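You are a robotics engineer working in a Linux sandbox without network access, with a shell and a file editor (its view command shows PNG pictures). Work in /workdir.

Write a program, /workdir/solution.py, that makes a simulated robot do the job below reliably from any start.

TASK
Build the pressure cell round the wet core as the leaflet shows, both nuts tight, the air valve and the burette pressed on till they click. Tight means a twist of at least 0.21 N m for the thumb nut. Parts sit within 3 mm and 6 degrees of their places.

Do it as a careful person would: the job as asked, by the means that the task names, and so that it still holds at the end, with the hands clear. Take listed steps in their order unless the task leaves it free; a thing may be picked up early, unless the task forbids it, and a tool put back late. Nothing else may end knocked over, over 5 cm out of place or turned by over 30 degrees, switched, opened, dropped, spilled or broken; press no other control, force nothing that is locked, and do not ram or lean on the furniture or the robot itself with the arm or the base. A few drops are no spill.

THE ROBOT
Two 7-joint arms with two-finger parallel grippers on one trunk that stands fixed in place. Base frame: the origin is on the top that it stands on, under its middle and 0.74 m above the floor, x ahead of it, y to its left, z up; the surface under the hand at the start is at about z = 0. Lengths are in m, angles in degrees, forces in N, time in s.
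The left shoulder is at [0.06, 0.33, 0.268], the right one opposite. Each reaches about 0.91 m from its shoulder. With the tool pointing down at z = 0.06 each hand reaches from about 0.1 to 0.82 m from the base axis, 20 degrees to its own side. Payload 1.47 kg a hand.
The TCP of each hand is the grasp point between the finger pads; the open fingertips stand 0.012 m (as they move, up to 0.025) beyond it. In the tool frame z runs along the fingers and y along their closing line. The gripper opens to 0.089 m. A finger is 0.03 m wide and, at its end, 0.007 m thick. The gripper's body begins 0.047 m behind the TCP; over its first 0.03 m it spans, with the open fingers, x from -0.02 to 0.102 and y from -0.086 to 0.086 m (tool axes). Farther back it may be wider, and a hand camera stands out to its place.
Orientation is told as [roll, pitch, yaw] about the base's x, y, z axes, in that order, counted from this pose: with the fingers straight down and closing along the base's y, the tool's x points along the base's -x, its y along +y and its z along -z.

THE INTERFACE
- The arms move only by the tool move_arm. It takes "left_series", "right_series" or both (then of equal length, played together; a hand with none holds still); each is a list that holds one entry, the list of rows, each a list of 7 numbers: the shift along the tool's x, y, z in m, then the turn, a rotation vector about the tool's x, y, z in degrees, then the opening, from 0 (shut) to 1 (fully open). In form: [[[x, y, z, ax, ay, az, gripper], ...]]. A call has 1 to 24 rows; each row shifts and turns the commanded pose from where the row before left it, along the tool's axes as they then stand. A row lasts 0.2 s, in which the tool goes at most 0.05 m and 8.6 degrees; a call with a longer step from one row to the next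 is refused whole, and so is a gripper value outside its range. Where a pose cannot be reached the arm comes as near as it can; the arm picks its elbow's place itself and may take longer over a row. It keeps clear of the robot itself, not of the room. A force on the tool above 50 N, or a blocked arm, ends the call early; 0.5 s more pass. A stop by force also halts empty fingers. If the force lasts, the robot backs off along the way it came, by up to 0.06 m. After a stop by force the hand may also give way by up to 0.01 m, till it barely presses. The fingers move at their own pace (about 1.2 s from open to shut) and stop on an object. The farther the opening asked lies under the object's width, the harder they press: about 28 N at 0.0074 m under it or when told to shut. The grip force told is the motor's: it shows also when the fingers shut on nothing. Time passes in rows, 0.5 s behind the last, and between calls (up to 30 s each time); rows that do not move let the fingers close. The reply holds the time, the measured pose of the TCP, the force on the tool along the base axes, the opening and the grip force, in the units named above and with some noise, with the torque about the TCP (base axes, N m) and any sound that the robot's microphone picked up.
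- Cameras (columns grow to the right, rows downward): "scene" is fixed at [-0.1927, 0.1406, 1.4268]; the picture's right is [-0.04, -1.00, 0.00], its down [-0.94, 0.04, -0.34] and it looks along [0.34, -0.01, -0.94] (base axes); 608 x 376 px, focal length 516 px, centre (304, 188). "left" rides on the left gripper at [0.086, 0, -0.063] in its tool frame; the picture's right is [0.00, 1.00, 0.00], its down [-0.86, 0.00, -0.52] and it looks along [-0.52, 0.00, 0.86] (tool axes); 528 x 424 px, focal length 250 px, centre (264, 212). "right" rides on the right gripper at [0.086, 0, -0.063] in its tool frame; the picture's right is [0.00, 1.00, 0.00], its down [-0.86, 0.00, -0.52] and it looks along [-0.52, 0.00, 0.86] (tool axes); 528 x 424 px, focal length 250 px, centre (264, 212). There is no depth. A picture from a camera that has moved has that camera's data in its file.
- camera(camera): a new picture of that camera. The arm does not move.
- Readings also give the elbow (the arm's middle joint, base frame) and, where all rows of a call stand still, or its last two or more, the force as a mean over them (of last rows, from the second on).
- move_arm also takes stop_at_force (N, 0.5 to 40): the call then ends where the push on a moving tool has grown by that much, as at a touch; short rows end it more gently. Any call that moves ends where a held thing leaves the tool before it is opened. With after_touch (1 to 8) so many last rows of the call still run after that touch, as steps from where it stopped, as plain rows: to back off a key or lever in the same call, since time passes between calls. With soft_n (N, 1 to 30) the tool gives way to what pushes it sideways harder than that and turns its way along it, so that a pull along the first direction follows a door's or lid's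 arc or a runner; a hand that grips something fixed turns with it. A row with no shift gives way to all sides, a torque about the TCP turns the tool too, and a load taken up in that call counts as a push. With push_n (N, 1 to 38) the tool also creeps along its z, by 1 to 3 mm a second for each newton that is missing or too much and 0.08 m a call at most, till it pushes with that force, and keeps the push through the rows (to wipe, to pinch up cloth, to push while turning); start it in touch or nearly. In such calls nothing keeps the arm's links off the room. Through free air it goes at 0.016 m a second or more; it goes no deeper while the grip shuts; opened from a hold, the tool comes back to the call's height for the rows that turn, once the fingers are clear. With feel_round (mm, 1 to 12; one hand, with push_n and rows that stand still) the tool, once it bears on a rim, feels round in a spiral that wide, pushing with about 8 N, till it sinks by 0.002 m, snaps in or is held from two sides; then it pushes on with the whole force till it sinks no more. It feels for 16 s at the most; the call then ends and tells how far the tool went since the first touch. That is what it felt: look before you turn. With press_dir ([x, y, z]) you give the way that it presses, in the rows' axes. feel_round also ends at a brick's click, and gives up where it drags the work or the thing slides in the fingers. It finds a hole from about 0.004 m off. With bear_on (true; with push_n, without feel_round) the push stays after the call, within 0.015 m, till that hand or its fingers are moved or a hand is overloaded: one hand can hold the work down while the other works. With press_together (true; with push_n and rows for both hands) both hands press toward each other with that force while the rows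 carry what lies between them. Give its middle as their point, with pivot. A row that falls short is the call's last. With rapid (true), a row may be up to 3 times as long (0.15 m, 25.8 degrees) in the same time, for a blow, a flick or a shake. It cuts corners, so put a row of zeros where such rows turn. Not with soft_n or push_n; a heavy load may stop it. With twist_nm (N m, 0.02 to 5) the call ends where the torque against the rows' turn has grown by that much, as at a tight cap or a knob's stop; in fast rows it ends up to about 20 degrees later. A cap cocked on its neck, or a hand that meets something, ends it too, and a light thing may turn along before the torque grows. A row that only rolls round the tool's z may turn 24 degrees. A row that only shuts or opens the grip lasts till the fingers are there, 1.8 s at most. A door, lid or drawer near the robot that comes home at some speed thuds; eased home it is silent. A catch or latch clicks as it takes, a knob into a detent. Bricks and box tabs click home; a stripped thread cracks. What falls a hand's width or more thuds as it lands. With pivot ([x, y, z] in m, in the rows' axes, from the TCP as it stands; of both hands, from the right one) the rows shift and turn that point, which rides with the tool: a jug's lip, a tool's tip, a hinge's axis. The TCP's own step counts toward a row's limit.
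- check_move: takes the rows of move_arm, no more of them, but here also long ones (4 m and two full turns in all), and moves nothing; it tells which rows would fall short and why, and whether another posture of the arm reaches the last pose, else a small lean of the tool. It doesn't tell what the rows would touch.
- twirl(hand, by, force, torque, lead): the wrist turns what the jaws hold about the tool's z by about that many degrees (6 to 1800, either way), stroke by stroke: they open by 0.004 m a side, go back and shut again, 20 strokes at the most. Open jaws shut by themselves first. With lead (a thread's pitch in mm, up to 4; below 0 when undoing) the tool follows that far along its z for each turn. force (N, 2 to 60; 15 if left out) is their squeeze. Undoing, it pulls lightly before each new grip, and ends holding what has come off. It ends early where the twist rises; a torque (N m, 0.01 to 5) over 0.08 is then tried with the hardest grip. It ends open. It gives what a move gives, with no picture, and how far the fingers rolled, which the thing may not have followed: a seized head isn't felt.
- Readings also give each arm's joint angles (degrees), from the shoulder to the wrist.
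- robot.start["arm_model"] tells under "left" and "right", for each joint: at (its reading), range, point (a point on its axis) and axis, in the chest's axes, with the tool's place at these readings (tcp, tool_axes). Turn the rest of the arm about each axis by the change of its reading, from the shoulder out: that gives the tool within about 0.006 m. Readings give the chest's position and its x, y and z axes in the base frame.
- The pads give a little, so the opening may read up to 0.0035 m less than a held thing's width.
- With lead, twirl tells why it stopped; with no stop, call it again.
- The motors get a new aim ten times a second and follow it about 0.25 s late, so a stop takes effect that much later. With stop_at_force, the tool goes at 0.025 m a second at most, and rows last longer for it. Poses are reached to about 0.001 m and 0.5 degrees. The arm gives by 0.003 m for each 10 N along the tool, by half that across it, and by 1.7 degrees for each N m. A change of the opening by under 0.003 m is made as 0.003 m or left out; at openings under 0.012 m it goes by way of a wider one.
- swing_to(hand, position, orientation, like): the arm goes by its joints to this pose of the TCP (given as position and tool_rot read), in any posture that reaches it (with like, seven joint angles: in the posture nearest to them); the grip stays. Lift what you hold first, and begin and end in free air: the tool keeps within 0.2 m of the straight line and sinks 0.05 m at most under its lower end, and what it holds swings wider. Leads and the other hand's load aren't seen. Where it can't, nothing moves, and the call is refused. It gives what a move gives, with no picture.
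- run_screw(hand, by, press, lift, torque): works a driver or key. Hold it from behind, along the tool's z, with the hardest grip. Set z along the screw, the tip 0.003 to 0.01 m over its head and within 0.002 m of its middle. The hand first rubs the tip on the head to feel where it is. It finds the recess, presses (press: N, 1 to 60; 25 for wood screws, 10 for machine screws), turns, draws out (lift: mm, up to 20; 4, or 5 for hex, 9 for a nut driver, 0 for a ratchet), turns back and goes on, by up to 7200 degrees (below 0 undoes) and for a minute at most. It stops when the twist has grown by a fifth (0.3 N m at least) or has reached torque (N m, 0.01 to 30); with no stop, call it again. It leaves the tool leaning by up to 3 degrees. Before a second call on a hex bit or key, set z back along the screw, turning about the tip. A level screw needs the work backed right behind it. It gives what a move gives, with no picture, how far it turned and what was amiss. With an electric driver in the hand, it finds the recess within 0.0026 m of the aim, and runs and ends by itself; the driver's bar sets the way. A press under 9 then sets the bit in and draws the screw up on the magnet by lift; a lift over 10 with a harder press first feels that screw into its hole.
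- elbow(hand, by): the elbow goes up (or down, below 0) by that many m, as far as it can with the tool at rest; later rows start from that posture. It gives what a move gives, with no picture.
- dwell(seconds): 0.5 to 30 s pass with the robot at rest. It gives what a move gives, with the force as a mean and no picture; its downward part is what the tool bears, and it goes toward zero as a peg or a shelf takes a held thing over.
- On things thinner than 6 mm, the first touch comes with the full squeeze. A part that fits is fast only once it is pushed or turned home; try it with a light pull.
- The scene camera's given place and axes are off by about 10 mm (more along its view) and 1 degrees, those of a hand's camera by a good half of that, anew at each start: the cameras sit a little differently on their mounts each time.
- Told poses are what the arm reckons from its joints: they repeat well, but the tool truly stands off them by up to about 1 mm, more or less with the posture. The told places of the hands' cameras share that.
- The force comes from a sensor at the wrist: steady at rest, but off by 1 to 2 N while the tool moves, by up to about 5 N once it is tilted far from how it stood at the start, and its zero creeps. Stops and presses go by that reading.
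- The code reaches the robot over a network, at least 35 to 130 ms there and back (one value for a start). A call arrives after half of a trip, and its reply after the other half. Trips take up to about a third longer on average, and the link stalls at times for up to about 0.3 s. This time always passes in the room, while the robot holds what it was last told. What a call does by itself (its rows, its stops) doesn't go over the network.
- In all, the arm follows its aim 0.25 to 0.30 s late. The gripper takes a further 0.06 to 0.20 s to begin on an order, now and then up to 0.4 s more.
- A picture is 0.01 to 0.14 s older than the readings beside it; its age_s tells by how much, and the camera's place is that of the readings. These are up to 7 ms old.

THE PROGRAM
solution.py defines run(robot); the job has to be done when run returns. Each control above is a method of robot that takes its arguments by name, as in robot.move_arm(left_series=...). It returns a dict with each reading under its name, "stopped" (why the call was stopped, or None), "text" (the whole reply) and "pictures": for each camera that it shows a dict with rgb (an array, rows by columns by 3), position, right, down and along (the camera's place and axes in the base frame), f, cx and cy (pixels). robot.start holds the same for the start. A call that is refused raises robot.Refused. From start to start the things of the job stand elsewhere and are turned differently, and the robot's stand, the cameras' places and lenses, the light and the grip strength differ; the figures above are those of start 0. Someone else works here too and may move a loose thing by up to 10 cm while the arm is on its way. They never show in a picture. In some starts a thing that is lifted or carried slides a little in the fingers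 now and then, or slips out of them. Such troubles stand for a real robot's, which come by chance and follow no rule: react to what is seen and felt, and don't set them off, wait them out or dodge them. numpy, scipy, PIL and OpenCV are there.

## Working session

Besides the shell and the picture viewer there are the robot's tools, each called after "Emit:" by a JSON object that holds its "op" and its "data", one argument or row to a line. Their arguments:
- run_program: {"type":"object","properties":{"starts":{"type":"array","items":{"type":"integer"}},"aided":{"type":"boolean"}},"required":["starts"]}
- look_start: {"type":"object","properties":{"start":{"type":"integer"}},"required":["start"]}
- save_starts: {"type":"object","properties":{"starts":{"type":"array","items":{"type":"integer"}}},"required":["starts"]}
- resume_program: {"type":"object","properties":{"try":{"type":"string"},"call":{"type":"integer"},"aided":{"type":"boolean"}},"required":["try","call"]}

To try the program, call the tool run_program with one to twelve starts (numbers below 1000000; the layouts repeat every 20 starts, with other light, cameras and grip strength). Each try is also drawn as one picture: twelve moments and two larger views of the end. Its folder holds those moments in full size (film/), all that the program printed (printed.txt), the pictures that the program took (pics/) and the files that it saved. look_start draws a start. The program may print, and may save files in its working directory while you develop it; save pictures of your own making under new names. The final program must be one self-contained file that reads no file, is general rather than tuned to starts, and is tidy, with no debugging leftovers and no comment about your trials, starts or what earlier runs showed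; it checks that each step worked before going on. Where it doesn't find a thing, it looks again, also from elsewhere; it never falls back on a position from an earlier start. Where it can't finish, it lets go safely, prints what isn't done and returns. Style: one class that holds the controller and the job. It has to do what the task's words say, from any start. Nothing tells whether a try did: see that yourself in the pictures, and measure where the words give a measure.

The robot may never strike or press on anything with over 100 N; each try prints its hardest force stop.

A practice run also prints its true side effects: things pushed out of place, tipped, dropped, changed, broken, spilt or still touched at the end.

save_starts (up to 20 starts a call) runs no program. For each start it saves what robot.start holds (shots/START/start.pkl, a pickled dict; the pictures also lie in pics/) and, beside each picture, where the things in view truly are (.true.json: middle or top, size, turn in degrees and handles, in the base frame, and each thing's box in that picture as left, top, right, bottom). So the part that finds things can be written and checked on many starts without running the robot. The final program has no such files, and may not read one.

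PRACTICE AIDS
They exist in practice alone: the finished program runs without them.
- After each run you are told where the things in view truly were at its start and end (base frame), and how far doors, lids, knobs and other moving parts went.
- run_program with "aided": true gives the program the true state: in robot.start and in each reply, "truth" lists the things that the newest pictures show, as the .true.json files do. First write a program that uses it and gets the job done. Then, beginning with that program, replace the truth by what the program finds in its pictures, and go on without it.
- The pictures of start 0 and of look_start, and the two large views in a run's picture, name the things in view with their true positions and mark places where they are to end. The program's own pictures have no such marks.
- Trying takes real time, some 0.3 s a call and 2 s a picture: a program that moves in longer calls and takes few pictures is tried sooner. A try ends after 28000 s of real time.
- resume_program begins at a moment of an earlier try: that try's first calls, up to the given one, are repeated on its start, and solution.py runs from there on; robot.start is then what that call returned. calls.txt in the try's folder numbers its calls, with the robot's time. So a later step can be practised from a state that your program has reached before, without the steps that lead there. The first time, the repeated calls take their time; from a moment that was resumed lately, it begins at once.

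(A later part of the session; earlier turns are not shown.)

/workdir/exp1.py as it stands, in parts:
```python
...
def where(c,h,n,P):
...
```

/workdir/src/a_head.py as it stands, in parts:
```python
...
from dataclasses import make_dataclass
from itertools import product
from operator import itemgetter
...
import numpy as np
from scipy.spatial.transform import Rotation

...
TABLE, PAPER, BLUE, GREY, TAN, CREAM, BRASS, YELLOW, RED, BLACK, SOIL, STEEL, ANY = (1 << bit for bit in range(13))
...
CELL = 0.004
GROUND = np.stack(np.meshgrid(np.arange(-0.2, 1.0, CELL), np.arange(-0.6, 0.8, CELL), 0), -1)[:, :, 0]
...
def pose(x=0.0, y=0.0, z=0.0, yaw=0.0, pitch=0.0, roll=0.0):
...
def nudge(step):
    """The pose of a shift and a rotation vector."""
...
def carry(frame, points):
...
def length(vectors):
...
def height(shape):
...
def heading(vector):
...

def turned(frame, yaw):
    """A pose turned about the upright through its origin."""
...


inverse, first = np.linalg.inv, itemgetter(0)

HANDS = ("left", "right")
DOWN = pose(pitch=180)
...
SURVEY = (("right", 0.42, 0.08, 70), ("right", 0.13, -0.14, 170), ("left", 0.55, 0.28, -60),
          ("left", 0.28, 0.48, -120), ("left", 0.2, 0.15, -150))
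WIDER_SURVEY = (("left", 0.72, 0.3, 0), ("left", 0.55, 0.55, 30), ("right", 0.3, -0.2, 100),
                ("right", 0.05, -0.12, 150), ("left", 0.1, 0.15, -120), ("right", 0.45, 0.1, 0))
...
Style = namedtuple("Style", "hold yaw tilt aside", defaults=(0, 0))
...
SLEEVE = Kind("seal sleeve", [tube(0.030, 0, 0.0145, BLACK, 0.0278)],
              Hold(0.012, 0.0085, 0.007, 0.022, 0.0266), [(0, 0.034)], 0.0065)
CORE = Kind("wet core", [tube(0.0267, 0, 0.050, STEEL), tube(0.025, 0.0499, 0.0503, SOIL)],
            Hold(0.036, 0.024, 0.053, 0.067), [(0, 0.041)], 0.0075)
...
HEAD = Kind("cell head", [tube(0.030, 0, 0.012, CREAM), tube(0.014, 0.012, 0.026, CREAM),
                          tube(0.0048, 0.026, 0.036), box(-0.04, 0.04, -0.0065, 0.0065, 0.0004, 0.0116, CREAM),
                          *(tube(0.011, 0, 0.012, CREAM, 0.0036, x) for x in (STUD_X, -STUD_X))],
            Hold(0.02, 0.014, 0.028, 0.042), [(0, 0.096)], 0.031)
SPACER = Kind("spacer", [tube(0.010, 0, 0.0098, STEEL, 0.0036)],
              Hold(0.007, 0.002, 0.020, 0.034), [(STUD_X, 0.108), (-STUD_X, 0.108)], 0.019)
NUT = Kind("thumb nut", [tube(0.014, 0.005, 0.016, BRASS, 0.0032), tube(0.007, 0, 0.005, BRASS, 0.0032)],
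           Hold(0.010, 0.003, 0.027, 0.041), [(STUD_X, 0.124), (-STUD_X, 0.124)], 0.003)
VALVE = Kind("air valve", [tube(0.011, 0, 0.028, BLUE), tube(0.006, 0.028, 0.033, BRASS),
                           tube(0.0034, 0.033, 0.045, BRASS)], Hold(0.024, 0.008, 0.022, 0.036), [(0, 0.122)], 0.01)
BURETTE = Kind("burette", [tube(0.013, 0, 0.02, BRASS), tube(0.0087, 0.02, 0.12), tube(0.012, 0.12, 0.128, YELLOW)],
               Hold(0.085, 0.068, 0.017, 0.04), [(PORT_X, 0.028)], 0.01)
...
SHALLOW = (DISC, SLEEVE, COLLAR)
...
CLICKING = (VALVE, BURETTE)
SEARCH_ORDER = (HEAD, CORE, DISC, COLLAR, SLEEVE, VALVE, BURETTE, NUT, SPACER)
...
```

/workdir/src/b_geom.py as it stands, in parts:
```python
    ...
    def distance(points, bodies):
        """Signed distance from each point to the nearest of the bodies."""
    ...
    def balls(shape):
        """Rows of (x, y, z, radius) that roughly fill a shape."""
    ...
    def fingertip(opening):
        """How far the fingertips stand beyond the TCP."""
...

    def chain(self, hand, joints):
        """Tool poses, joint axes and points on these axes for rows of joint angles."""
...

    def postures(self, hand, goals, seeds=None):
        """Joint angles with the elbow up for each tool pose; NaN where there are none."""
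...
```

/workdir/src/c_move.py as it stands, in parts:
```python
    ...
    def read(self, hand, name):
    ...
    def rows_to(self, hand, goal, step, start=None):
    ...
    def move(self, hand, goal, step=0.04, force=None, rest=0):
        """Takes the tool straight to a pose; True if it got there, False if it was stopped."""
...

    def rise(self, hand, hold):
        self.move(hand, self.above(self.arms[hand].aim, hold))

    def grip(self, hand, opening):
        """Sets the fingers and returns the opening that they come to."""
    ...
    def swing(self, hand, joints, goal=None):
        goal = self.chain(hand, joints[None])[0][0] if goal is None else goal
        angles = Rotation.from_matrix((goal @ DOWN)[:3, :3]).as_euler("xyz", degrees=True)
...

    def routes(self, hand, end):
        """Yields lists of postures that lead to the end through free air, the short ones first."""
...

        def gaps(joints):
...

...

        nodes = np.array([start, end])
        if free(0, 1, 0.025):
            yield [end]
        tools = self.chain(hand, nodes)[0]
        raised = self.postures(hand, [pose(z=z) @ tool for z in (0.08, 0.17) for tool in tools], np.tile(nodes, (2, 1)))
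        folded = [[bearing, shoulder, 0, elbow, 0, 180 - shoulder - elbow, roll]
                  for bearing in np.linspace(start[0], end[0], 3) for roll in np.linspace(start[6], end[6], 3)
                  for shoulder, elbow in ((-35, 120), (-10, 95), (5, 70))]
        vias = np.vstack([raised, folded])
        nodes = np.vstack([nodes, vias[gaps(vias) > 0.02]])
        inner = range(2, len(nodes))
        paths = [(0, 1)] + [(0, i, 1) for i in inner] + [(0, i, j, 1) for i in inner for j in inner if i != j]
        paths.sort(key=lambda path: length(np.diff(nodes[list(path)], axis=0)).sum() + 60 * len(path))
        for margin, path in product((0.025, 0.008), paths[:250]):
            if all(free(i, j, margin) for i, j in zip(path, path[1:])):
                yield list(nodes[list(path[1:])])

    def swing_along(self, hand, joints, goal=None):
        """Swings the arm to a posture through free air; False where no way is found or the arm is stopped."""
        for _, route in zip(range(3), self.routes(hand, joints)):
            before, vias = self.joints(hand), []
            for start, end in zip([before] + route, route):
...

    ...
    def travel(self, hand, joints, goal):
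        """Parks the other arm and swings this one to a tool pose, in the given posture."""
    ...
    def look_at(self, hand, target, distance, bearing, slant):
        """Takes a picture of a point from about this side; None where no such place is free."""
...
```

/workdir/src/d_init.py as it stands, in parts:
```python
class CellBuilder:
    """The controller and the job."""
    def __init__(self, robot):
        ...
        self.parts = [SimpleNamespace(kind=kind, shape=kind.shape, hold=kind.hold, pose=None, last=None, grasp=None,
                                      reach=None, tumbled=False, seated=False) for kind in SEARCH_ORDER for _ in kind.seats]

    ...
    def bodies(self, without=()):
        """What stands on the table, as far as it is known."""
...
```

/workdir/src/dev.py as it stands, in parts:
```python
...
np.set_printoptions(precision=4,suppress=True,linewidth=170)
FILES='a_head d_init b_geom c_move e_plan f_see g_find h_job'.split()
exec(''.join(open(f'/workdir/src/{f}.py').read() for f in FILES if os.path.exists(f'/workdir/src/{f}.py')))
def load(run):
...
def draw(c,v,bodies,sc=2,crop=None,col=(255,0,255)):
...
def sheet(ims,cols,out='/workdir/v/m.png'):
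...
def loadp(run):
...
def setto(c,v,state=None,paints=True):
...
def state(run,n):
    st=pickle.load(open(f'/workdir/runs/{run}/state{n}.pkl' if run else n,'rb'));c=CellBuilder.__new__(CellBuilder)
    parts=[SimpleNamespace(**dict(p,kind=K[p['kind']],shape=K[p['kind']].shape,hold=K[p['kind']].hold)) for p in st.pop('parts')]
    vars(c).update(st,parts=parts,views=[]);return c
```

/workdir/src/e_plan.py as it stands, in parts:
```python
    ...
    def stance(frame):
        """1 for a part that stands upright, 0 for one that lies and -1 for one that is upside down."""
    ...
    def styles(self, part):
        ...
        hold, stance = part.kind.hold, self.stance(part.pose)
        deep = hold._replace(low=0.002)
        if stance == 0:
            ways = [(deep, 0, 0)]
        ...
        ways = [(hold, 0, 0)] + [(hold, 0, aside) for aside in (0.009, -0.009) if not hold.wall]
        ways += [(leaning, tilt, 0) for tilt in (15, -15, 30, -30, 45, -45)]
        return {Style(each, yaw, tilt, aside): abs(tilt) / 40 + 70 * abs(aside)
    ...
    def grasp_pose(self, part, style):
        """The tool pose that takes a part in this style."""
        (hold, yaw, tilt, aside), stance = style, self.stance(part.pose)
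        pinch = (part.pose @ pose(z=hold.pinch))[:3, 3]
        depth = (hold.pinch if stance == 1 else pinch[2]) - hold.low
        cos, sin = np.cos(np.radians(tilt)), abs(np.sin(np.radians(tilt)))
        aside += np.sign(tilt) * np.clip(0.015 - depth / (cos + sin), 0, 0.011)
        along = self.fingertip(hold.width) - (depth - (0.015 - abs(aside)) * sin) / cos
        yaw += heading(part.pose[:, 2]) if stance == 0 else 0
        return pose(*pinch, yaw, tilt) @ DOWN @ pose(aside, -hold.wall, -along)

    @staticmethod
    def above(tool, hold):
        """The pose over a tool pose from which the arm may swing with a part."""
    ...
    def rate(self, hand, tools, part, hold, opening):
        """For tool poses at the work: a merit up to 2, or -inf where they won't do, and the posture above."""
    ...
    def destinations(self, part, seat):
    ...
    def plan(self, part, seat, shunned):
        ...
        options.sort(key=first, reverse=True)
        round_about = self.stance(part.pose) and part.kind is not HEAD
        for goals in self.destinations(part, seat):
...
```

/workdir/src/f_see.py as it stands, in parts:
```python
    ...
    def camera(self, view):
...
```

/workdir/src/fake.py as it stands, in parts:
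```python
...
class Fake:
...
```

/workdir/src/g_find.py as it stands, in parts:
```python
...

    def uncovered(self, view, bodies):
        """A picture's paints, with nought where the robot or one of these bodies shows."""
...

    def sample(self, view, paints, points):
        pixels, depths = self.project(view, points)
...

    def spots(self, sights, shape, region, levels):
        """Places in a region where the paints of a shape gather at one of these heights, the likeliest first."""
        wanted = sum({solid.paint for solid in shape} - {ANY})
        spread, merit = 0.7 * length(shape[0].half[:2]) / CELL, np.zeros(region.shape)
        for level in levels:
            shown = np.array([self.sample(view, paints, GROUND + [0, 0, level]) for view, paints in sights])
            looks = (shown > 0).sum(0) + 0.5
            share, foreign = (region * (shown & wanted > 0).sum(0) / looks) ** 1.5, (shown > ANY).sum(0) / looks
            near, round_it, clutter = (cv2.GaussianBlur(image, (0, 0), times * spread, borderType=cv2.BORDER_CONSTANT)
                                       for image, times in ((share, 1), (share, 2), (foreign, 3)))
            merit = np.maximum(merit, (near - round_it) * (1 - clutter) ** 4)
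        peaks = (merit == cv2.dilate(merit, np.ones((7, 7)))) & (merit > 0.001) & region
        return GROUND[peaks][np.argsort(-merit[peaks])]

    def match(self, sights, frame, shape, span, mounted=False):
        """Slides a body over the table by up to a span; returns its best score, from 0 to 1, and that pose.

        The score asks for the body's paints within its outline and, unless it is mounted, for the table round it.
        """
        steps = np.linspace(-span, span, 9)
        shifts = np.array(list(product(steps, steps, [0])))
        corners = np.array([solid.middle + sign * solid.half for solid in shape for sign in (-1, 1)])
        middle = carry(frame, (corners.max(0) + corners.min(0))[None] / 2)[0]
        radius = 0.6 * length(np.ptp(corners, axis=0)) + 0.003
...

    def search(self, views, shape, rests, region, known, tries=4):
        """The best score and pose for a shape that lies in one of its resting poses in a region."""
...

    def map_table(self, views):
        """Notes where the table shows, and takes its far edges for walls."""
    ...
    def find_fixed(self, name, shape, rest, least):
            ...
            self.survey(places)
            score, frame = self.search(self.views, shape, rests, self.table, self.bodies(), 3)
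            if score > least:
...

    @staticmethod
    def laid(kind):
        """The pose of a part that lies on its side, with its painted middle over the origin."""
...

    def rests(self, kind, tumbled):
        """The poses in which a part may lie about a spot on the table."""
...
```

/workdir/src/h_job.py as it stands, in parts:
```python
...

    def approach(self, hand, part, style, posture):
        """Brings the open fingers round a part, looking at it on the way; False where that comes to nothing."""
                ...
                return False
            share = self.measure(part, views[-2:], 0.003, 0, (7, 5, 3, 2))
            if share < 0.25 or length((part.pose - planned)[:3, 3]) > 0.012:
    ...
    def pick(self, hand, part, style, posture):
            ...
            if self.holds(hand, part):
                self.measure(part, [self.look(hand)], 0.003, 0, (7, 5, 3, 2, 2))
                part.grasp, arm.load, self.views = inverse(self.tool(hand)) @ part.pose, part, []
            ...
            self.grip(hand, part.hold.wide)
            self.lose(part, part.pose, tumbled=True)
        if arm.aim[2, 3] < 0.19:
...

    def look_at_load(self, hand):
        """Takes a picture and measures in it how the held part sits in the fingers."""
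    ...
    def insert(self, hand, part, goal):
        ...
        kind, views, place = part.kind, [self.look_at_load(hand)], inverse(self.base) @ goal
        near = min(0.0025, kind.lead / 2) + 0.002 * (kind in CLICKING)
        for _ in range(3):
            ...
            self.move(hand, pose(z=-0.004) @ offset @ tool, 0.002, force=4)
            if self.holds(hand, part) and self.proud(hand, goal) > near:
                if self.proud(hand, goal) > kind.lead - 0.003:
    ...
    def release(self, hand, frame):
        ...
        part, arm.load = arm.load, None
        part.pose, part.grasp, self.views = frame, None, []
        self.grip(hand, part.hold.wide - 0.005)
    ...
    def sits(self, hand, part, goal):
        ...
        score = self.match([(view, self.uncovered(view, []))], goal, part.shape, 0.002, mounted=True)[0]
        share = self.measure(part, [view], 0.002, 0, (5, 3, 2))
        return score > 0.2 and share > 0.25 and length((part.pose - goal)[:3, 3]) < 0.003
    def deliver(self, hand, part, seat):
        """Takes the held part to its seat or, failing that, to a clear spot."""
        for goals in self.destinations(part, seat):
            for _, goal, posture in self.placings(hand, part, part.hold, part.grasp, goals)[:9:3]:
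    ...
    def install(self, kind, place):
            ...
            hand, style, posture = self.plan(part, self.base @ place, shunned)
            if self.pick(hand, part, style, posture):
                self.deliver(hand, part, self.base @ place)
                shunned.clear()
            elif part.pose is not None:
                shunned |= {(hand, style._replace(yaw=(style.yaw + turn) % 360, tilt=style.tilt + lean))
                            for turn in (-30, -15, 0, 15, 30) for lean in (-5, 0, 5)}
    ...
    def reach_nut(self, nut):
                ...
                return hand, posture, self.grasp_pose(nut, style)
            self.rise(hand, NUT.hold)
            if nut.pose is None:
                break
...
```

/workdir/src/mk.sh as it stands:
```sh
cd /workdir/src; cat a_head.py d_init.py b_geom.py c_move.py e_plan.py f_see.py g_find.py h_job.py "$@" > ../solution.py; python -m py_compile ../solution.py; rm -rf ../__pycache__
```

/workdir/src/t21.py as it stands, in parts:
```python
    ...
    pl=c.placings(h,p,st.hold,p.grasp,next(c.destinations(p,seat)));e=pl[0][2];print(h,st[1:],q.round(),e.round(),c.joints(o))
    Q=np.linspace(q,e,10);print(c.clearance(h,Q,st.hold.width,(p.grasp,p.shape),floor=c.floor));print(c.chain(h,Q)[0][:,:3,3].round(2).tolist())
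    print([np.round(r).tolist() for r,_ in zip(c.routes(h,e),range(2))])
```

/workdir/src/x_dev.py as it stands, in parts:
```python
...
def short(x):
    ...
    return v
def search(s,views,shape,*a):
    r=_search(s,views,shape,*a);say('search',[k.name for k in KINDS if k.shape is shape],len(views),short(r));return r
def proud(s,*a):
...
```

```bash
cd /workdir/src; mkdir -p old; cp [a-h]_*.py old/; python - <<'E'
def edit(f,*pairs):
    s=open(f).read()
    for a,b in pairs:
        if isinstance(a,tuple):
            i=s.index(a[0]);j=s.index(a[1],i) if a[1] else len(s);s=s[:i]+b+s[j:]
        else:
            assert s.count(a)==1,(f,a,s.count(a));s=s.replace(a,b)
    open(f,'w').write(s)
open('ed.py','w').write('''def edit(f,*pairs):
    s=open(f).read()
    for a,b in pairs:
        if isinstance(a,tuple):
            i=s.index(a[0]);j=s.index(a[1],i) if a[1] else len(s);s=s[:i]+b+s[j:]
        else:
            assert s.count(a)==1,(f,a,s.count(a));s=s.replace(a,b)
    open(f,'w').write(s)
''')
edit('a_head.py',("from itertools import product","from itertools import chain, product"),
 ("from scipy.spatial","from scipy.sparse.csgraph import dijkstra\nfrom scipy.spatial"),
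 (('def turned(','inverse, first'),'''def about(point, change):
    """A change of pose, taken about a point in the room's axes."""
    return pose(*point) @ change @ pose(*-point)


'''))
edit('d_init.py',("reach=None, tumbled=False, seated=False) for kind in SEARCH_ORDER for _ in kind.seats]",
 "reach=None, fallen=False, askew=False, seated=False)\n                      for kind in SEARCH_ORDER for _ in kind.seats]"))
edit('b_geom.py',("def chain(self","def forward(self"))
import re
for f in 'b_geom c_move'.split():
    s=open(f+'.py').read().replace('self.chain(','self.forward(');open(f+'.py','w').write(s)
edit('c_move.py',(("        nodes = np.array([start, end])\n","    def swing_along"),'''        nodes = np.array([start, end])
        if free(0, 1, 0.025):
            yield [end]
        nodes = np.vstack([nodes, self.vias(hand, nodes)])
        nodes = nodes[(gaps(nodes) > 0.015) | (np.arange(len(nodes)) < 2)]
        for margin in (0.025, 0.008):
            costs = length(nodes[:, None] - nodes) + 60
            for _ in range(300):
                onward, path = dijkstra(costs, indices=1, return_predecessors=True)[1], [0]
                if onward[0] < 0:
                    break
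                while path[-1] != 1:
                    path.append(onward[path[-1]])
                legs = sorted(zip(path, path[1:]), key=lambda leg: leg not in known)
                blocked = next((leg for leg in legs if not free(*leg, margin)), None)
                if blocked is None:
                    yield list(nodes[path[1:]])
                i, j = blocked or legs[0]
                costs[i, j] = costs[j, i] = np.inf

'''),
("    def routes(self",'''    def vias(self, hand, ends):
        """Postures by which the arm might get from one posture to another."""
        tools = self.forward(hand, ends)[0]
        raised = self.postures(hand, [pose(z=z) @ tool for z in (0.08, 0.17) for tool in tools], np.tile(ends, (2, 1)))
        folded = [[bearing, shoulder, 0, elbow, 0, 180 - shoulder - elbow, roll]
                  for bearing in np.linspace(*ends[:, 0], 3) for roll in np.linspace(*ends[:, 6], 3)
                  for shoulder, elbow in ((-35, 120), (-10, 95), (5, 70))]
        scatter = np.random.default_rng(0).uniform([-15, -45, -40, -20, -70], [15, 10, 10, 20, 70], (120, 5))
        strewn = np.linspace(*ends, len(scatter))
        strewn[:, [0, 1, 3, 5, 6]] += scatter
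        strewn[:, 5] -= scatter[:, 1] + scatter[:, 2]
        vias, (low, high) = np.vstack([raised, folded, strewn]), np.transpose(self.arms[hand].model["range"])
        return vias[((vias > low + 4) & (vias < high - 4)).all(1)]

    def routes(self'''),
("    def rise(self, hand, hold):\n        self.move(hand, self.above(self.arms[hand].aim, hold))",
 "    def rise(self, hand, hold):\n        self.move(hand, self.above(self.arms[hand].aim, hold))"))
edit('e_plan.py',
("""        deep = hold._replace(low=0.002)
""","""        hold = hold._replace(final=not part.askew)
        deep = hold._replace(low=0.002)
"""),
("for tilt in (15, -15, 30, -30, 45, -45)]","for tilt in (15, -15, 30, -30, 45, -45) if not hold.wall or abs(tilt) < 45]"),
(("        (hold, yaw, tilt, aside), stance","    @staticmethod\n    def above"),'''        (hold, yaw, tilt, aside), stance = style, self.stance(part.pose)
        depth = {1: hold.pinch, 0: part.shape[0].half[0], -1: height(part.shape) - hold.pinch}[stance] - hold.low
        cos, sin = np.cos(np.radians(tilt)), abs(np.sin(np.radians(tilt)))
        aside += 0 if hold.wall else np.sign(tilt) * np.clip(0.015 - depth / (cos + sin), 0, 0.011)
        along = self.fingertip(hold.width) - (depth - (0.015 - abs(aside)) * sin) / cos
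        bearing = heading(part.pose[:, 2])
        lean = np.degrees(np.arccos(np.clip(part.pose[2, 2], -1, 1))) - 90 * (1 - stance)
        level = pose(*(part.pose @ pose(z=hold.pinch))[:3, 3], bearing, lean) @ pose(yaw=-bearing * abs(stance))
        return level @ pose(yaw=yaw, pitch=tilt) @ DOWN @ pose(aside, -hold.wall, -along)

'''),
("        round_about = self.stance(part.pose) and part.kind is not HEAD","        round_about = self.stance(part.pose) and part.kind is not HEAD"))
edit('g_find.py',
(("    def uncovered(","    def sample("),'''    def uncovered(self, view, bodies, overlaid=False):
        """A picture's paints, with nought where the robot or one of these bodies shows.

        If the bodies may be overlaid, they count as table where they show their own paints.
        """
        cover = np.zeros(view.paints.shape, np.uint16)
        angles = np.arange(12) * np.pi / 6
        ring = np.c_[np.cos(angles), np.sin(angles), 0 * angles]
        rims = np.vstack([ring + [0, 0, 1], ring - [0, 0, 1]])
        corners = np.array(list(product((-1, 1), repeat=3)))
        globe = np.vstack([ring, 0.7 * rims, [0, 0, 1], [0, 0, -1]])
        clouds = [(ball[:3] + 1.1 * ball[3] * globe, ANY) for ball in view.balls]
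        clouds += [(carry(frame, middle + (half + 0.0015) * (corners if bore is None else rims)), paint)
                   for frame, shape in bodies + view.fingers for middle, half, bore, paint in shape]
        for cloud, paint in clouds:
            pixels, depths = self.project(view, cloud)
            pixels = np.round(pixels[depths > 0.005]).astype(np.int32)
            if len(pixels) > 2:
                cover |= cv2.fillConvexPoly(np.zeros_like(cover), cv2.convexHull(pixels), paint)
        if overlaid:
            return np.where(cover & view.paints, np.uint16(TABLE), view.paints) * (cover < ANY)
        return view.paints * (cover == 0)

'''),
(("    def spots(","    def match("),'''    def spots(self, sights, shape, region, levels):
        """Yields points over a region where the paints of a shape gather, the likeliest first.

        With each come the pictures that show it best.
        """
        wanted, spread, merits = sum({solid.paint for solid in shape} - {ANY}), 0.7 * length(shape[0].half[:2]), []
        for level in levels:
            shown = np.array([self.sample(view, paints, GROUND + [0, 0, level]) for view, paints in sights])
            looks = (shown > 0).sum(0) + 0.5
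            share, foreign = (region * (shown & wanted > 0).sum(0) / looks) ** 1.5, (shown > ANY).sum(0) / looks
            near, far, clutter = (cv2.GaussianBlur(image, (0, 0), times * spread / CELL, borderType=cv2.BORDER_CONSTANT)
                                  for image, times in ((share, 1), (share, 2), (foreign, 3)))
            merits.append((near - far) * (1 - clutter) ** 4)
        merit = np.max(merits, 0)
        peaks = (merit == cv2.dilate(merit, np.ones((7, 7)))) & (merit > 0.001) & region
        points = GROUND + np.take(levels, np.argmax(merits, 0))[..., None] * [0, 0, 1]
        for point in points[peaks][np.argsort(-merit[peaks])]:
            ends = np.array([[[*point[:2], 0], [*point[:2], height(shape)]]])
            ranks = [length(self.camera(view)[:3, 3] - point) + (self.sample(view, paints, ends) == 0).sum()
                     for view, paints in sights]
            yield point, [sights[i] for i in np.argsort(ranks)[:5]]

'''),
(("    def search(","    def map_table"),'''    def search(self, shape, rests, levels=(0.008,), askew=False):
        """The best score and pose for a shape in the present pictures.

        It lies on the table in one of its resting poses or, if askew, it may be anywhere about one of them.
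        """
        known, span, best = self.bodies(), 0.003 + 0.35 * length(shape[0].half[:2]), (0.0, None)
        sights = [(view, self.uncovered(view, known, askew)) for view in self.views]
        region = self.table & (askew | (self.distance(GROUND, known) > 0.002))
        free = np.array([0, 0, 0.03 * askew, askew, askew, len(rests) > 1])
        for _, (point, near) in zip(range(3 if askew else 5), self.spots(sights, shape, region, levels) if sights else ()):
            found = max((self.match(near, pose(*point * [1, 1, askew]) @ rest, shape, span) for rest in rests), key=first)
            for turn in (15, 15, 10) * askew + (10, 6, 3):
                middle = carry(found[1], shape[0].middle[None])[0]
                steps = [np.zeros(6)] + [sign * step for step in np.diag(free)[free > 0] for sign in (-1, 1)]
                found = max((self.match(near, about(middle, nudge(step * np.radians(turn))) @ found[1], shape,
                                        span * turn / 20) for step in steps), key=first)
            frame, share = self.fit(found[1], shape, [view for view, _ in near],
                                    0.1 * free + [span / 2, span / 2, 0, 0, 0, 0], (5, 4, 3, 2), known)
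            best = max(best, (found[0] * share ** 0.5, frame), key=first)
        return best

'''),
("self.search(self.views, shape, rests, self.table, self.bodies(), 3)","self.search(shape, rests)"),
(("    def rests(","" ),'''    def locate(self, part):
        """The best score and pose for a part in the present pictures, and whether that pose is askew."""
        kind, levels = part.kind, (0.008, 0.045) if part.kind is CORE else (0.008,)
        upright = [pose(yaw=yaw) for yaw in range(0, 180 if kind is HEAD else 1, 20)]
        lying = [pose(yaw=yaw) @ self.laid(kind) for yaw in range(0, 360, 20)]
        if not part.fallen:
            return *self.search(part.shape, lying if kind is VALVE else upright, levels), False
        flipped = [pose(z=height(kind.shape), roll=180)] * (kind is NUT)
        score, frame = self.search(part.shape, upright + flipped + lying * (kind not in (*SHALLOW, HEAD)), levels)
        leaning = [pose(yaw=yaw, pitch=pitch) @ rest @ pose(*-kind.shape[0].middle) for rest in upright[::3]
                   for pitch in ((15, 40) if kind in (*SHALLOW, HEAD) else (15, 45, 75)) for yaw in range(0, 360, 30)]
        other_score, other = self.search(part.shape, leaning, (0.012, 0.026, 0.04, 0.054), askew=True)
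        return (other_score, other, True) if other_score > 1.15 * score else (score, frame, False)

    def find_part(self, hand, part, visited):
        """Searches the pictures for a part; one that is doubtful or has fallen is looked at from three sides."""
        for turn in (180, 60, 300, None):
            score, frame, askew = self.locate(part)
            if score > (0.27 if part.kind is BURETTE else 0.38) and (turn is None or not part.fallen):
                part.pose, part.askew = frame, askew
                break
            place = frame[:3, 3] if score > (0.15 if part.last is None else 0.25) else part.last
            if turn is None or place is None:
                break
            if all(turn != other or length(place - there) > 0.04 for other, there in visited):
                visited.append((turn, place))
                any(self.look_at(each, place * [1, 1, 0], 0.3, heading(place - self.arms[hand].shoulder) + turn, 25)
                    for each in (hand, self.other(hand)))
        part.last = None

    def find_parts(self, hand, wanted):
        """Looks for missing parts near where they last showed, and for the wanted ones over the whole table."""
        visited = []
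        for place in (None, *SURVEY, *WIDER_SURVEY):
            self.survey([place] if place else [])
            for part in self.parts:
                if part.pose is None:
                    self.find_part(hand, part, visited)
            if all(part.pose is not None for part in wanted):
                break

    def lose(self, part, place, fallen=False):
        """Notes that a part is no longer where it was, so that the pictures taken so far don't count."""
        part.pose, part.last, part.fallen = None, place[:3, 3], part.fallen or fallen
        self.views = [] if fallen else self.views[-1:]

    def recheck(self, view):
        """Looks in a picture for loose parts that have left the table bare where they were."""
        for part in self.parts:
            if part.pose is None or part.seated or part.grasp is not None:
                continue
            others, marks = self.bodies([part]), carry(part.pose, self.balls(part.shape)[None, :, :3])
            if (self.sample(view, self.uncovered(view, others), marks) == TABLE).mean() > 0.7:
                if self.fit(part.pose, part.shape, [view], [0.003, 0.003, 0.001, 0, 0, 0], (7, 4, 3), others)[1] < 0.2:
                    self.lose(part, part.pose)

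    def measure(self, part, views, reaches):
        """Measures a part that stands or lies still anew; returns the share of its edges that are found."""
        spin = 0.09 * (part.kind is HEAD or not self.stance(part.pose))
        slack = [0.003, 0.003, 0.002, 0.05, 0.05, 0.05] if part.askew else [0.003, 0.003, 0, 0, 0, spin]
        pivot = pose(*(part.pose @ pose(z=part.hold.pinch))[:3, 3])
        part.pose, share = self.fit(part.pose, part.shape, views, slack, reaches, self.bodies([part]), pivot)
        return share
'''))
s=open('h_job.py').read().replace('tumbled=True','fallen=True');open('h_job.py','w').write(s)
edit('h_job.py',("views[-2:], 0.003, 0, (7, 5, 3, 2))","views[-2:], (7, 5, 3, 2))"),("[self.look(hand)], 0.003, 0, (7","[self.look(hand)], (7"),("[view], 0.002, 0, (5","[view], (5"),
("        near = min(0.0025, kind.lead / 2) + 0.002 * (kind in CLICKING)","        near = 0.012 if kind is SPACER else 0.0045 if kind in CLICKING else min(0.0025, kind.lead / 2)"),
("            if self.holds(hand, part) and self.proud(hand, goal) > near:","            if self.holds(hand, part) and self.proud(hand, goal) > min(near, 0.0045):"),
("part.pose, part.grasp, self.views = frame, None, []","part.pose, part.grasp, part.askew, self.views = frame, None, False, []"),
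('''failing that, to a clear spot."""
        for goals in self.destinations(part, seat):''','''failing that, to a clear spot or back."""
        for goals in chain(self.destinations(part, seat), [part.pose[None]]):'''),
("""            if self.pick(hand, part, style, posture):
                self.deliver(hand, part, self.base @ place)
                shunned.clear()
            elif part.pose is not None:
""","""            before = part.pose
            if self.pick(hand, part, style, posture):
                self.deliver(hand, part, self.base @ place)
            if part.pose is None or length((part.pose - before)[:3, 3]) > 0.015:
                shunned.clear()
            else:
"""))
E
sed -i 's/c.chain(/c.forward(/' t21.py; sed -i "s/parts=\[SimpleNamespace(\*\*dict(p,kind/parts=[SimpleNamespace(**dict(dict(fallen=False,askew=False,reach=None)|p,kind/" dev.py x_dev.py
sed -i "s/^def search(s,views,shape,\*a):/def search(s,shape,*a,**k):/; s/r=_search(s,views,shape,\*a);say('search',\[k.name for k in KINDS if k.shape is shape\],len(views),short(r))/r=_search(s,shape,*a,**k);say('search',[k.name for k in KINDS if k.shape is shape],len(s.views),short(r),'askew'*bool(k))/" x_dev.py
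time python t21.py; time python t14.py 4{0..9} 5{1..9}
```

```text
left (60, -30, 0) [117. -38.   0. 153.  -1.  96.  -3.] [ 67. -33.   0. 152. -33.  67. -71.] [  0. -52.   0. 107.   0. 125.   0.]
[ 0.0363  0.013  -0.0033 -0.0123 -0.0152  0.0003  0.0231  0.043   0.0453  0.0503]
[[-0.0, 0.2, 0.21], [0.02, 0.17, 0.21], [0.05, 0.15, 0.2], [0.07, 0.13, 0.2], [0.11, 0.12, 0.2], [0.14, 0.11, 0.2], [0.17, 0.1, 0.21], [0.2, 0.1, 0.21], [0.24, 0.1, 0.21], [0.27, 0.11, 0.22]]
[[[98.0, -65.0, 0.0, 154.0, -23.0, 92.0, -37.0], [67.0, -33.0, 0.0, 152.0, -33.0, 67.0, -71.0]], [[82.0, -67.0, 0.0, 151.0, -23.0, 96.0, -40.0], [67.0, -33.0, 0.0, 152.0, -33.0, 67.0, -71.0]]]
right (165, 15, 0) [114. -46.   0. 159. -12.  78. 133.] [ 61.  16.   0.  97. -16.  64.  83.] [  0. -52.   0. 107.   0. 125.   0.]
[ 0.0454  0.0074 -0.0344 -0.05   -0.0047  0.0285  0.0719  0.0642  0.072   0.077 ]
[[0.02, -0.12, 0.2], [0.03, -0.09, 0.22], [0.05, -0.05, 0.23], [0.07, -0.01, 0.25], [0.11, 0.03, 0.26], [0.15, 0.07, 0.26], [0.2, 0.1, 0.26], [0.25, 0.12, 0.26], [0.31, 0.14, 0.25], [0.38, 0.14, 0.23]]
[[[88.0, -50.0, 0.0, 145.0, -13.0, 94.0, 128.0], [61.0, 16.0, 0.0, 97.0, -16.0, 64.0, 83.0]], [[91.0, -60.0, 0.0, 132.0, -13.0, 102.0, 127.0], [61.0, 16.0, 0.0, 97.0, -16.0, 64.0, 83.0]]]
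40 [0.4135 0.1808] -135.07278937647473
   porous disc [0.22 0.13] right 0.008 0.0055 (15, 0, 0) 1.99 -> 0  13 1.27 0.9
   seal collar [0.73 0.2 ] left 0.011 0.009 (195, 0, 0) 1.91 -> 0  18 1.13 0.4
   spacer [0.11 0.22] left 0.007 0.002 (105, -30, 0) 1.79 -> 0  23 1.83 0.5
41 [0.414  0.1803] -134.94463021471563
   porous disc [0.64 0.32] left 0.008 0.0055 (270, 0, 0) 1.97 -> 0  14 1.25 0.6
   seal sleeve [0.44 0.38] left 0.012 0.0085 (285, 0, 0) 1.97 -> 0  14 1.29 0.5
   seal collar [0.57 0.23] left 0.011 0.009 (240, 0, 0) 1.97 -> 0  18 1.1 0.5
42 [0.4135 0.1807] -135.05343531562502
   porous disc [0.3  0.25] right 0.008 0.0055 (30, 0, 0) 1.98 -> 0  13 1.28 0.8
   seal sleeve [0.6  0.45] left 0.012 0.0085 (300, 0, 0) 1.98 -> 0  14 1.29 0.4
   seal collar [0.76 0.22] left 0.011 0.009 (255, 0, 0) 1.87 -> 0  18 1.1 0.4
   spacer [0.11 0.19] left 0.007 0.002 (120, -30, 0) 1.87 -> 0  23 1.81 0.5
43 [0.4136 0.1801] -135.0167523323367
   porous disc [0.52 0.17] left 0.008 0.0055 (180, 0, 0) 1.94 -> 0  14 1.24 0.7
   seal sleeve [0.64 0.47] left 0.012 0.0085 (240, 0, 0) 1.96 -> 0  14 1.27 0.4
   seal collar [0.37 0.42] left 0.011 0.009 (210, 0, 0) 1.95 -> 0  18 1.08 0.5
44 [0.4139 0.1805] -135.02461375704866
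   porous disc [0.52 0.13] right 0.008 0.0055 (345, 0, 0) 1.99 -> 0  13 1.28 0.9
   seal sleeve [0.7  0.48] left 0.012 0.0085 (285, 0, 0) 1.97 -> 0  14 1.29 0.4
   seal collar [0.64 0.28] left 0.011 0.009 (285, 0, 0) 1.97 -> 0  18 1.1 0.6
   air valve [0.45 0.03] left 0.024 0.002 (0, 25, 0) 1.01 -> 0  8 1.45 0.9
45 [0.3434 0.1094] -135.20108154271455
   porous disc [ 0.37 -0.01] left 0.008 0.0055 (345, 0, 0) 1.99 -> 0  14 1.28 0.9
   seal collar [0.56 0.26] left 0.011 0.009 (30, 0, 0) 1.98 -> 0  18 1.13 0.6
   spacer [ 0.16 -0.21] left 0.007 0.002 (180, -30, 0) 1.89 -> 0  23 1.83 0.7
   thumb nut [ 0.07 -0.11] left 0.01 0.003 (345, 0, 0) 1.26 -> 0  23 1.99 0.5
   thumb nut [ 0.05 -0.18] right 0.01 0.003 (315, -30, 0) 1.84 -> 0  18 1.98 0.6
46 [0.4134 0.1806] -134.95148268986173
   porous disc [0.53 0.42] left 0.008 0.0055 (45, 0, 0) 1.95 -> 0  14 1.27 0.7
   seal collar [0.59 0.35] left 0.011 0.009 (45, 0, 0) 1.96 -> 0  18 1.12 0.5
47 [0.414  0.1808] -134.99334692190854
   porous disc [0.35 0.25] right 0.008 0.0055 (330, 0, 0) 1.97 -> 0  13 1.28 0.9
   seal sleeve [0.67 0.25] left 0.012 0.0085 (270, 0, 0) 1.97 -> 0  14 1.29 0.5
   seal collar [0.52 0.13] right 0.011 0.009 (15, 0, 0) 1.97 -> 0  16 1.13 0.6
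48 [0.3429 0.1101] -134.91076921652382
   porous disc [0.45 0.1 ] left 0.008 0.0055 (120, 0, 0) 1.94 -> 0  14 1.28 0.9
   seal collar [0.23 0.34] right 0.011 0.002 (120, -15, 0) 1.87 -> 1 [0.51 0.1 ] 47 1.98 1.0
   seal collar [0.51 0.1 ] right 0.011 0.009 (330, 0, 0) 1.98 -> 0  17 1.13 0.6
   spacer [ 0.12 -0.13] left 0.007 0.002 (180, -30, 0) 1.9 -> 0  23 1.83 0.7
   air valve [0.37 0.21] left 0.0225 0.0085 (90, 50, 0) 1.81 -> 2 [0.42 0.03] 33 1.97 1.1
   air valve [0.42 0.03] right 0.024 0.002 (0, 25, 0) 1.77 -> 0  5 1.48 1.0
49 [0.4143 0.1805] -134.953079183484
   porous disc [0.48 0.3 ] left 0.008 0.0055 (105, 0, 0) 1.96 -> 0  14 1.27 0.6
   seal collar [0.28 0.39] left 0.011 0.009 (105, 0, 0) 1.84 -> 0  18 1.12 0.4
51 [0.4137 0.1805] -135.1491679730579
   porous disc [0.51 0.34] left 0.008 0.0055 (330, 0, 0) 1.97 -> 0  14 1.26 0.7
   seal sleeve [0.39 0.35] left 0.012 0.0085 (330, 0, 0) 1.96 -> 0  14 1.29 0.5
   seal collar [0.49 0.1 ] right 0.011 0.009 (90, 0, 0) 1.99 -> 0  16 1.13 0.6
   spacer [ 0.24 -0.06] right 0.007 0.002 (165, -30, 0) 1.96 -> 0  13 1.84 1.0
52 [0.4132 0.181 ] -135.0377997130463
   porous disc [0.6  0.44] left 0.008 0.0055 (255, 0, 0) 1.97 -> 0  14 1.26 0.7
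   seal sleeve [0.67 0.24] left 0.012 0.0085 (255, 0, 0) 1.96 -> 0  14 1.29 0.5
   seal collar [0.53 0.14] right 0.011 0.009 (75, 0, 0) 1.94 -> 0  16 1.13 0.6
   thumb nut [ 0.31 -0.04] right 0.01 0.003 (180, -30, 0) 1.95 -> 0  18 1.98 0.7
   thumb nut [0.34 0.2 ] right 0.01 0.003 (315, -15, 0) 1.18 -> 0  13 1.99 0.6
   air valve [ 0.21 -0.11] left 0.024 0.002 (180, 40, 0) 1.87 -> 2 [0.57 0.17] 44 1.97 1.3
   air valve [0.57 0.17] left 0.024 0.002 (0, 45, 0) 1.87 -> 0  20 1.95 1.1
53 [0.4139 0.1805] -135.088749889344
   porous disc [0.47 0.41] left 0.008 0.0055 (330, 0, 0) 1.96 -> 0  14 1.27 0.6
   seal collar [0.61 0.41] left 0.011 0.009 (330, 0, 0) 1.96 -> 0  18 1.12 0.5
54 [0.2151 0.0702] -90.08584324081413
   porous disc [ 0.33 -0.07] left 0.008 0.0055 (135, 0, 0) 1.98 -> 0  13 1.23 0.8
   seal sleeve [0.23 0.32] right 0.012 0.002 (105, -15, 0) 1.96 -> 1 [ 0.34 -0.02] 56 1.96 0.8
   seal sleeve [ 0.34 -0.02] left 0.012 0.0085 (90, 0, 0) 1.98 -> 0  13 1.29 0.5
   seal collar [0.17 0.19] right 0.011 0.009 (45, 0, 0) 1.31 -> 0  17 1.11 0.4
55 [0.4148 0.1798] -135.17321647840723
   porous disc [0.53 0.43] left 0.008 0.0055 (330, 0, 0) 1.97 -> 0  14 1.26 0.6
   seal sleeve [0.4  0.36] left 0.012 0.0085 (270, 0, 0) 1.97 -> 0  14 1.29 0.5
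   seal collar [0.68 0.32] left 0.011 0.009 (270, 0, 0) 1.96 -> 0  18 1.11 0.4
56 [0.2147 0.12  ] -89.82506865860972
   porous disc [0.13 0.52] left 0.008 0.002 (270, -15, 0) 1.83 -> 1 [ 0.28 -0.1 ] 53 1.97 0.8
   porous disc [ 0.28 -0.1 ] right 0.008 0.0055 (105, 0, 0) 1.99 -> 0  13 1.29 0.8
   seal sleeve [0.35 0.39] left 0.012 0.0085 (150, 0, 0) 1.91 -> 0  13 1.18 0.5
   seal collar [0.11 0.23] left 0.011 0.002 (90, -30, 0) 1.5 -> 1 [ 0.28 -0.1 ] 47 1.97 0.8
   seal collar [ 0.28 -0.1 ] right 0.011 0.009 (105, 0, 0) 1.99 -> 0  16 1.14 0.6
   spacer [0.02 0.21] left 0.007 0.002 (60, -30, 0) 1.83 -> 0  16 1.79 0.5
   thumb nut [ 0.09 -0.01] right 0.01 0.003 (165, -30, 0) 1.9 -> 0  15 1.98 0.5
   air valve [0.3  0.12] right 0.013 0.002 (180, 40, 0) 1.72 -> 2 [ 0.33 -0.03] 38 1.97 1.0
   air valve [ 0.33 -0.03] right 0.024 0.002 (0, 25, 0) 1.82 -> 0  4 1.53 1.0
57 [0.2724 0.1099] -134.90842591556012
   porous disc [0.25 0.39] left 0.008 0.002 (75, 15, 0) 1.71 -> 1 [0.34 0.27] 66 1.97 1.0
   porous disc [0.34 0.27] right 0.008 0.0055 (105, 0, 0) 1.97 -> 0  13 1.26 0.9
   seal sleeve [0.56 0.31] left 0.012 0.0085 (315, 0, 0) 1.97 -> 0  14 1.23 0.4
   seal collar [0.22 0.19] right 0.011 0.009 (165, 0, 0) 1.97 -> 0  17 1.14 0.4
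   cell head [-0.   0.2] left 0.02 0.014 (60, -30, 0) 1.86 -> 0  2 1.95 0.4
   spacer [ 0.33 -0.22] right 0.007 0.002 (75, -30, 0) 1.82 -> 0  23 1.8 0.4
   thumb nut [ 0.19 -0.28] left 0.01 0.003 (210, -30, 0) 1.96 -> 0  21 1.97 0.5
58 [0.343  0.1809] -135.0463403922133
   porous disc [0.39 0.42] left 0.008 0.0055 (315, 0, 0) 1.97 -> 0  14 1.26 0.7
   seal sleeve [0.61 0.3 ] left 0.012 0.0085 (255, 0, 0) 1.97 -> 0  14 1.26 0.5
   seal collar [0.52 0.25] left 0.011 0.009 (315, 0, 0) 1.97 -> 0  18 1.11 0.6
   spacer [0.19 0.01] right 0.007 0.002 (285, -30, 0) 1.92 -> 0  23 1.81 1.0
   spacer [ 0.07 -0.02] right 0.007 0.002 (165, -30, 0) 1.24 -> 0  14 1.8 0.5
   air valve [0.45 0.19] right 0.0225 0.002 (90, 45, 0) 0.94 -> 2 [0.51 0.27] 12 1.89 1.1
   air valve [0.51 0.27] right 0.024 0.002 (0, 25, 0) 1.91 -> 0  4 1.53 1.0
59 [0.4131 0.1809] -135.09296520854966
   porous disc [0.38 0.28] left 0.008 0.0055 (285, 0, 0) 1.91 -> 0  14 1.27 1.0
   seal collar [0.65 0.37] left 0.011 0.009 (45, 0, 0) 1.96 -> 0  18 1.12 0.5
   thumb nut [0.43 0.1 ] left 0.01 0.003 (135, 0, 0) 1.02 -> 0  23 1.98 0.6
real	0m2.125s
user	0m2.073s
sys	0m0.168s

real	2m43.303s
user	2m37.079s
sys	0m5.254s
```

```bash
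cd /workdir/src; cat > x_exp.py <<'E'
def run(robot):
    import re
    robot=Spy(robot);st=restore(robot,'/workdir/runs/022_start98/state195.pkl');c=CellBuilder(robot)
    c.base,c.leaflet,c.walls,c.table,c.floor=st.base,st.leaflet,st.walls,st.table,0.15
    room=pickle.load(open('/workdir/src/room58.pkl','rb'))['parts']
    for p,t in zip(c.parts,room): p.pose=t['pose']
    part=min([p for p in c.parts if p.kind is SPACER],key=lambda p:p.pose[0,3]);print(part.pose[:2,3])
    for hand in HANDS:
        S=[Style(SPACER.hold,y,t*sg,a*sg) for t in (15,30,45,60,70) for a in (0,0.005) for sg,ys in ((-1,(135,165,195)),(1,(315,345,15))) for y in ys]
        T=[c.grasp_pose(part,s) for s in S];M,Q=c.rate(hand,T,part,SPACER.hold,0.034);out=[]
        for s,t,m,q in zip(S,T,M,Q):
            if m<0: continue
            if not c.travel(hand,q,c.above(t,SPACER.hold)): out.append('%s notravel'%short(s));continue
            c.grip(hand,0.034)
            r=robot.r.check_move(**{hand+'_series':[np.array(c.rows_to(hand,t,0.02),float).tolist()]})['text']
            out.append('%s m%.1f tcp%s %s'%(short(s),m,(t[:3,3]*1000).round().astype(int).tolist(),re.findall(r'short by ([\d.]+)',r)[-1:] if 'fall short' in r else 'OK'))
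        print(hand,' | '.join(out))
E
sh mk.sh x_dev.py x_exp.py
```

```text
(no output)
```

Emit:
{"op": "run_program", "data": {
  "starts": [98]
}}

```text
start 98: the program ran to its end; ended at 29 s after 17 calls; force stops 0; side effects: none; picture: runs/023_start98/film.png
truly, at the start (base frame, m): porous disc middle [0.388, 0.414, 0.006], turned -11.0 degrees; seal sleeve middle [0.604, 0.294, 0.008], turned 143.0 degrees; wet core middle [0.28, 0.385, 0.025], turned -45.0 degrees; seal collar middle [0.516, 0.244, 0.007], turned -106.0 degrees; cell head middle [0.22, 0.27, 0.018], turned 61.0 degrees; spacer middle [0.193, 0.01, 0.005], turned 119.0 degrees; air valve middle [0.431, 0.179, 0.011], turned -148.0 degrees; burette middle [0.247, -0.016, 0.064], turned 169.0 degrees; thumb nut middle [0.269, -0.213, 0.008], turned -180.0 degrees; leaflet middle [0.527, -0.03, 0.133], turned -143.0 degrees
truly, at the end (base frame, m): porous disc middle [0.388, 0.414, 0.006], turned -11.0 degrees; seal sleeve middle [0.604, 0.294, 0.008], turned 143.0 degrees; wet core middle [0.28, 0.385, 0.025], turned -45.0 degrees; seal collar middle [0.516, 0.244, 0.007], turned -106.0 degrees; cell head middle [0.22, 0.27, 0.018], turned 61.0 degrees; spacer middle [0.075, -0.017, 0.005], turned -75.0 degrees; spacer middle [0.193, 0.01, 0.005], turned 119.0 degrees; air valve middle [0.431, 0.179, 0.011], turned -148.0 degrees; burette middle [0.247, -0.016, 0.064], turned 169.0 degrees; thumb nut middle [0.269, -0.213, 0.008], turned -180.0 degrees; thumb nut middle [0.156, 0.074, 0.008], turned -95.0 degrees
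[ 0.0714 -0.0188]
left S(165,-30,0) m1.2 tcp[73, -19, 31] ['0.014'] | S(345,45,0) m1.2 tcp[79, -21, 30] OK
right S(165,-30,0) m1.2 tcp[73, -19, 31] ['0.014'] | S(345,45,0) m1.3 tcp[79, -21, 30] OK
```

```bash
cd /workdir/src; python - <<'E'
from ed import edit
edit('h_job.py',(("    def approach(","    def look_at_load"),'''    def close_in(self, hand, part, style):
        """Lowers the open fingers round a part, measuring it on the way; False where that comes to nothing."""
        planned, views = part.pose, []
        for lift in (0.06, 0, 0):
            views.append(self.look(hand))
            self.recheck(views[-1])
            if part.pose is None:
                return False
            if self.measure(part, views[-2:], (7, 5, 3, 2)) < 0.25 or length((part.pose - planned)[:3, 3]) > 0.012:
                self.lose(part, planned)
                return False
            tool = self.grasp_pose(part, style)
            if lift and not self.in_reach(hand, tool):
                return False
            tool = pose(z=lift) @ tool
            self.move(hand, tool, 0.03 if lift else 0.005, force=8 * (lift == 0), rest=2 * (lift > 0))
            if length((self.tool(hand) - tool)[:3, 3]) > 0.002:
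                return False
        return True

    def approach(self, hand, part, style, posture):
        """Brings the open fingers round a part; where that fails, the hand stays clear of it."""
        part.hold = style.hold
        above = self.above(self.grasp_pose(part, style), part.hold)
        if not self.travel(hand, posture, above):
            return False
        self.grip(hand, part.hold.wide)
        if self.close_in(hand, part, style):
            return True
        self.move(hand, pose(z=max(above[2, 3] - self.tool(hand)[2, 3], 0)) @ self.arms[hand].aim)
        return False

    def pick(self, hand, part, style, posture):
        """Takes a part and lifts it; False where that comes to nothing."""
        if not self.approach(hand, part, style, posture):
            return False
        self.grip(hand, 0)
        if self.holds(hand, part):
            self.measure(part, [self.look(hand)], (7, 5, 3, 2, 2))
            part.grasp, self.arms[hand].load, self.views = inverse(self.tool(hand)) @ part.pose, part, []
        else:
            self.grip(hand, part.hold.wide)
            self.lose(part, part.pose, fallen=True)
        self.rise(hand, part.hold)
        return part.grasp is not None

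'''),("""            self.rise(hand, NUT.hold)
            if nut.pose is None:""","""            if nut.pose is None:"""))
E
sh mk.sh x_dev.py; cat > t26.py <<'E'
from dev import *
c,V=loadp('022_start84');I=[v for v in V if v.ctx.endswith('find_parts')];print([v.n for v in I][:8])
c=state('022_start84',79);I=I[2:5]
for v in I: setto(c,v)
c.views=I;p=[p for p in c.parts if p.kind is SLEEVE][0];p.fallen=True;t=time.time()
_s=c.search
def s(*a,**k): r=_s(*a,**k);print(r[0],r[1][:3,3],r[1][:3,2],time.time()-t);return r
c.search=s;sc,p.pose,p.askew=c.locate(p)
sheet([draw(c,v,[(p.pose,p.shape)],4,(400,400)) for v in I],3)
h,st,q=c.plan(p,c.base@pose(0,0,.034),set());print(h,st)
E
python t26.py
```

```text
[21, 33, 34, 35, 36, 37, 38, 39]
0.2683061604722117 [0.6219 0.3031 0.    ] [0. 0. 1.] 0.3658938407897949
0.3250857227921971 [0.6195 0.2967 0.0125] [-0.1963  0.2393  0.9509] 2.4318301677703857
left Style(hold=Hold(pinch=0.012, low=0.0085, width=0.007, wide=0.022, wall=0.0266, final=False), yaw=330, tilt=0, aside=0)
```

View /workdir/v/m.png

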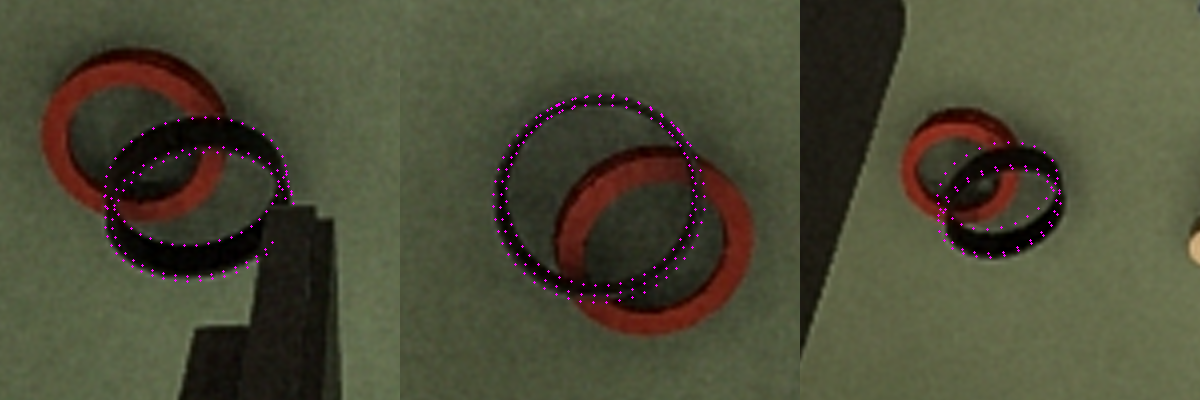

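```bash
cd /workdir/src; cat >> t26.py <<'E'
q=p.pose;p.pose=None;known=c.bodies();sights=[(v,c.uncovered(v,known,True)) for v in I]
for it in range(3):
    q,sh=c.fit(q,p.shape,I,[.008,.008,.008,.2,.2,0],(9,7,5,4,3,2),known);print(q[:3,3],q[:3,2],sh,c.match(sights,q,p.shape,0.001)[0])
print([v.name for v in I])
sheet([draw(c,v,[(q,p.shape)],4,(400,400)) for v in I],3)
E
python t26.py | tail -4
```

```text
[0.6194 0.2968 0.0126] [-0.1852  0.2323  0.9548] 0.7657657657657657 0.36640127836776365
[0.6194 0.2968 0.0126] [-0.1839  0.2318  0.9552] 0.7627627627627628 0.3656548018034652
[0.6194 0.2968 0.0126] [-0.1848  0.2324  0.9549] 0.7627627627627628 0.3656500020548573
['left', 'left', 'right']
```

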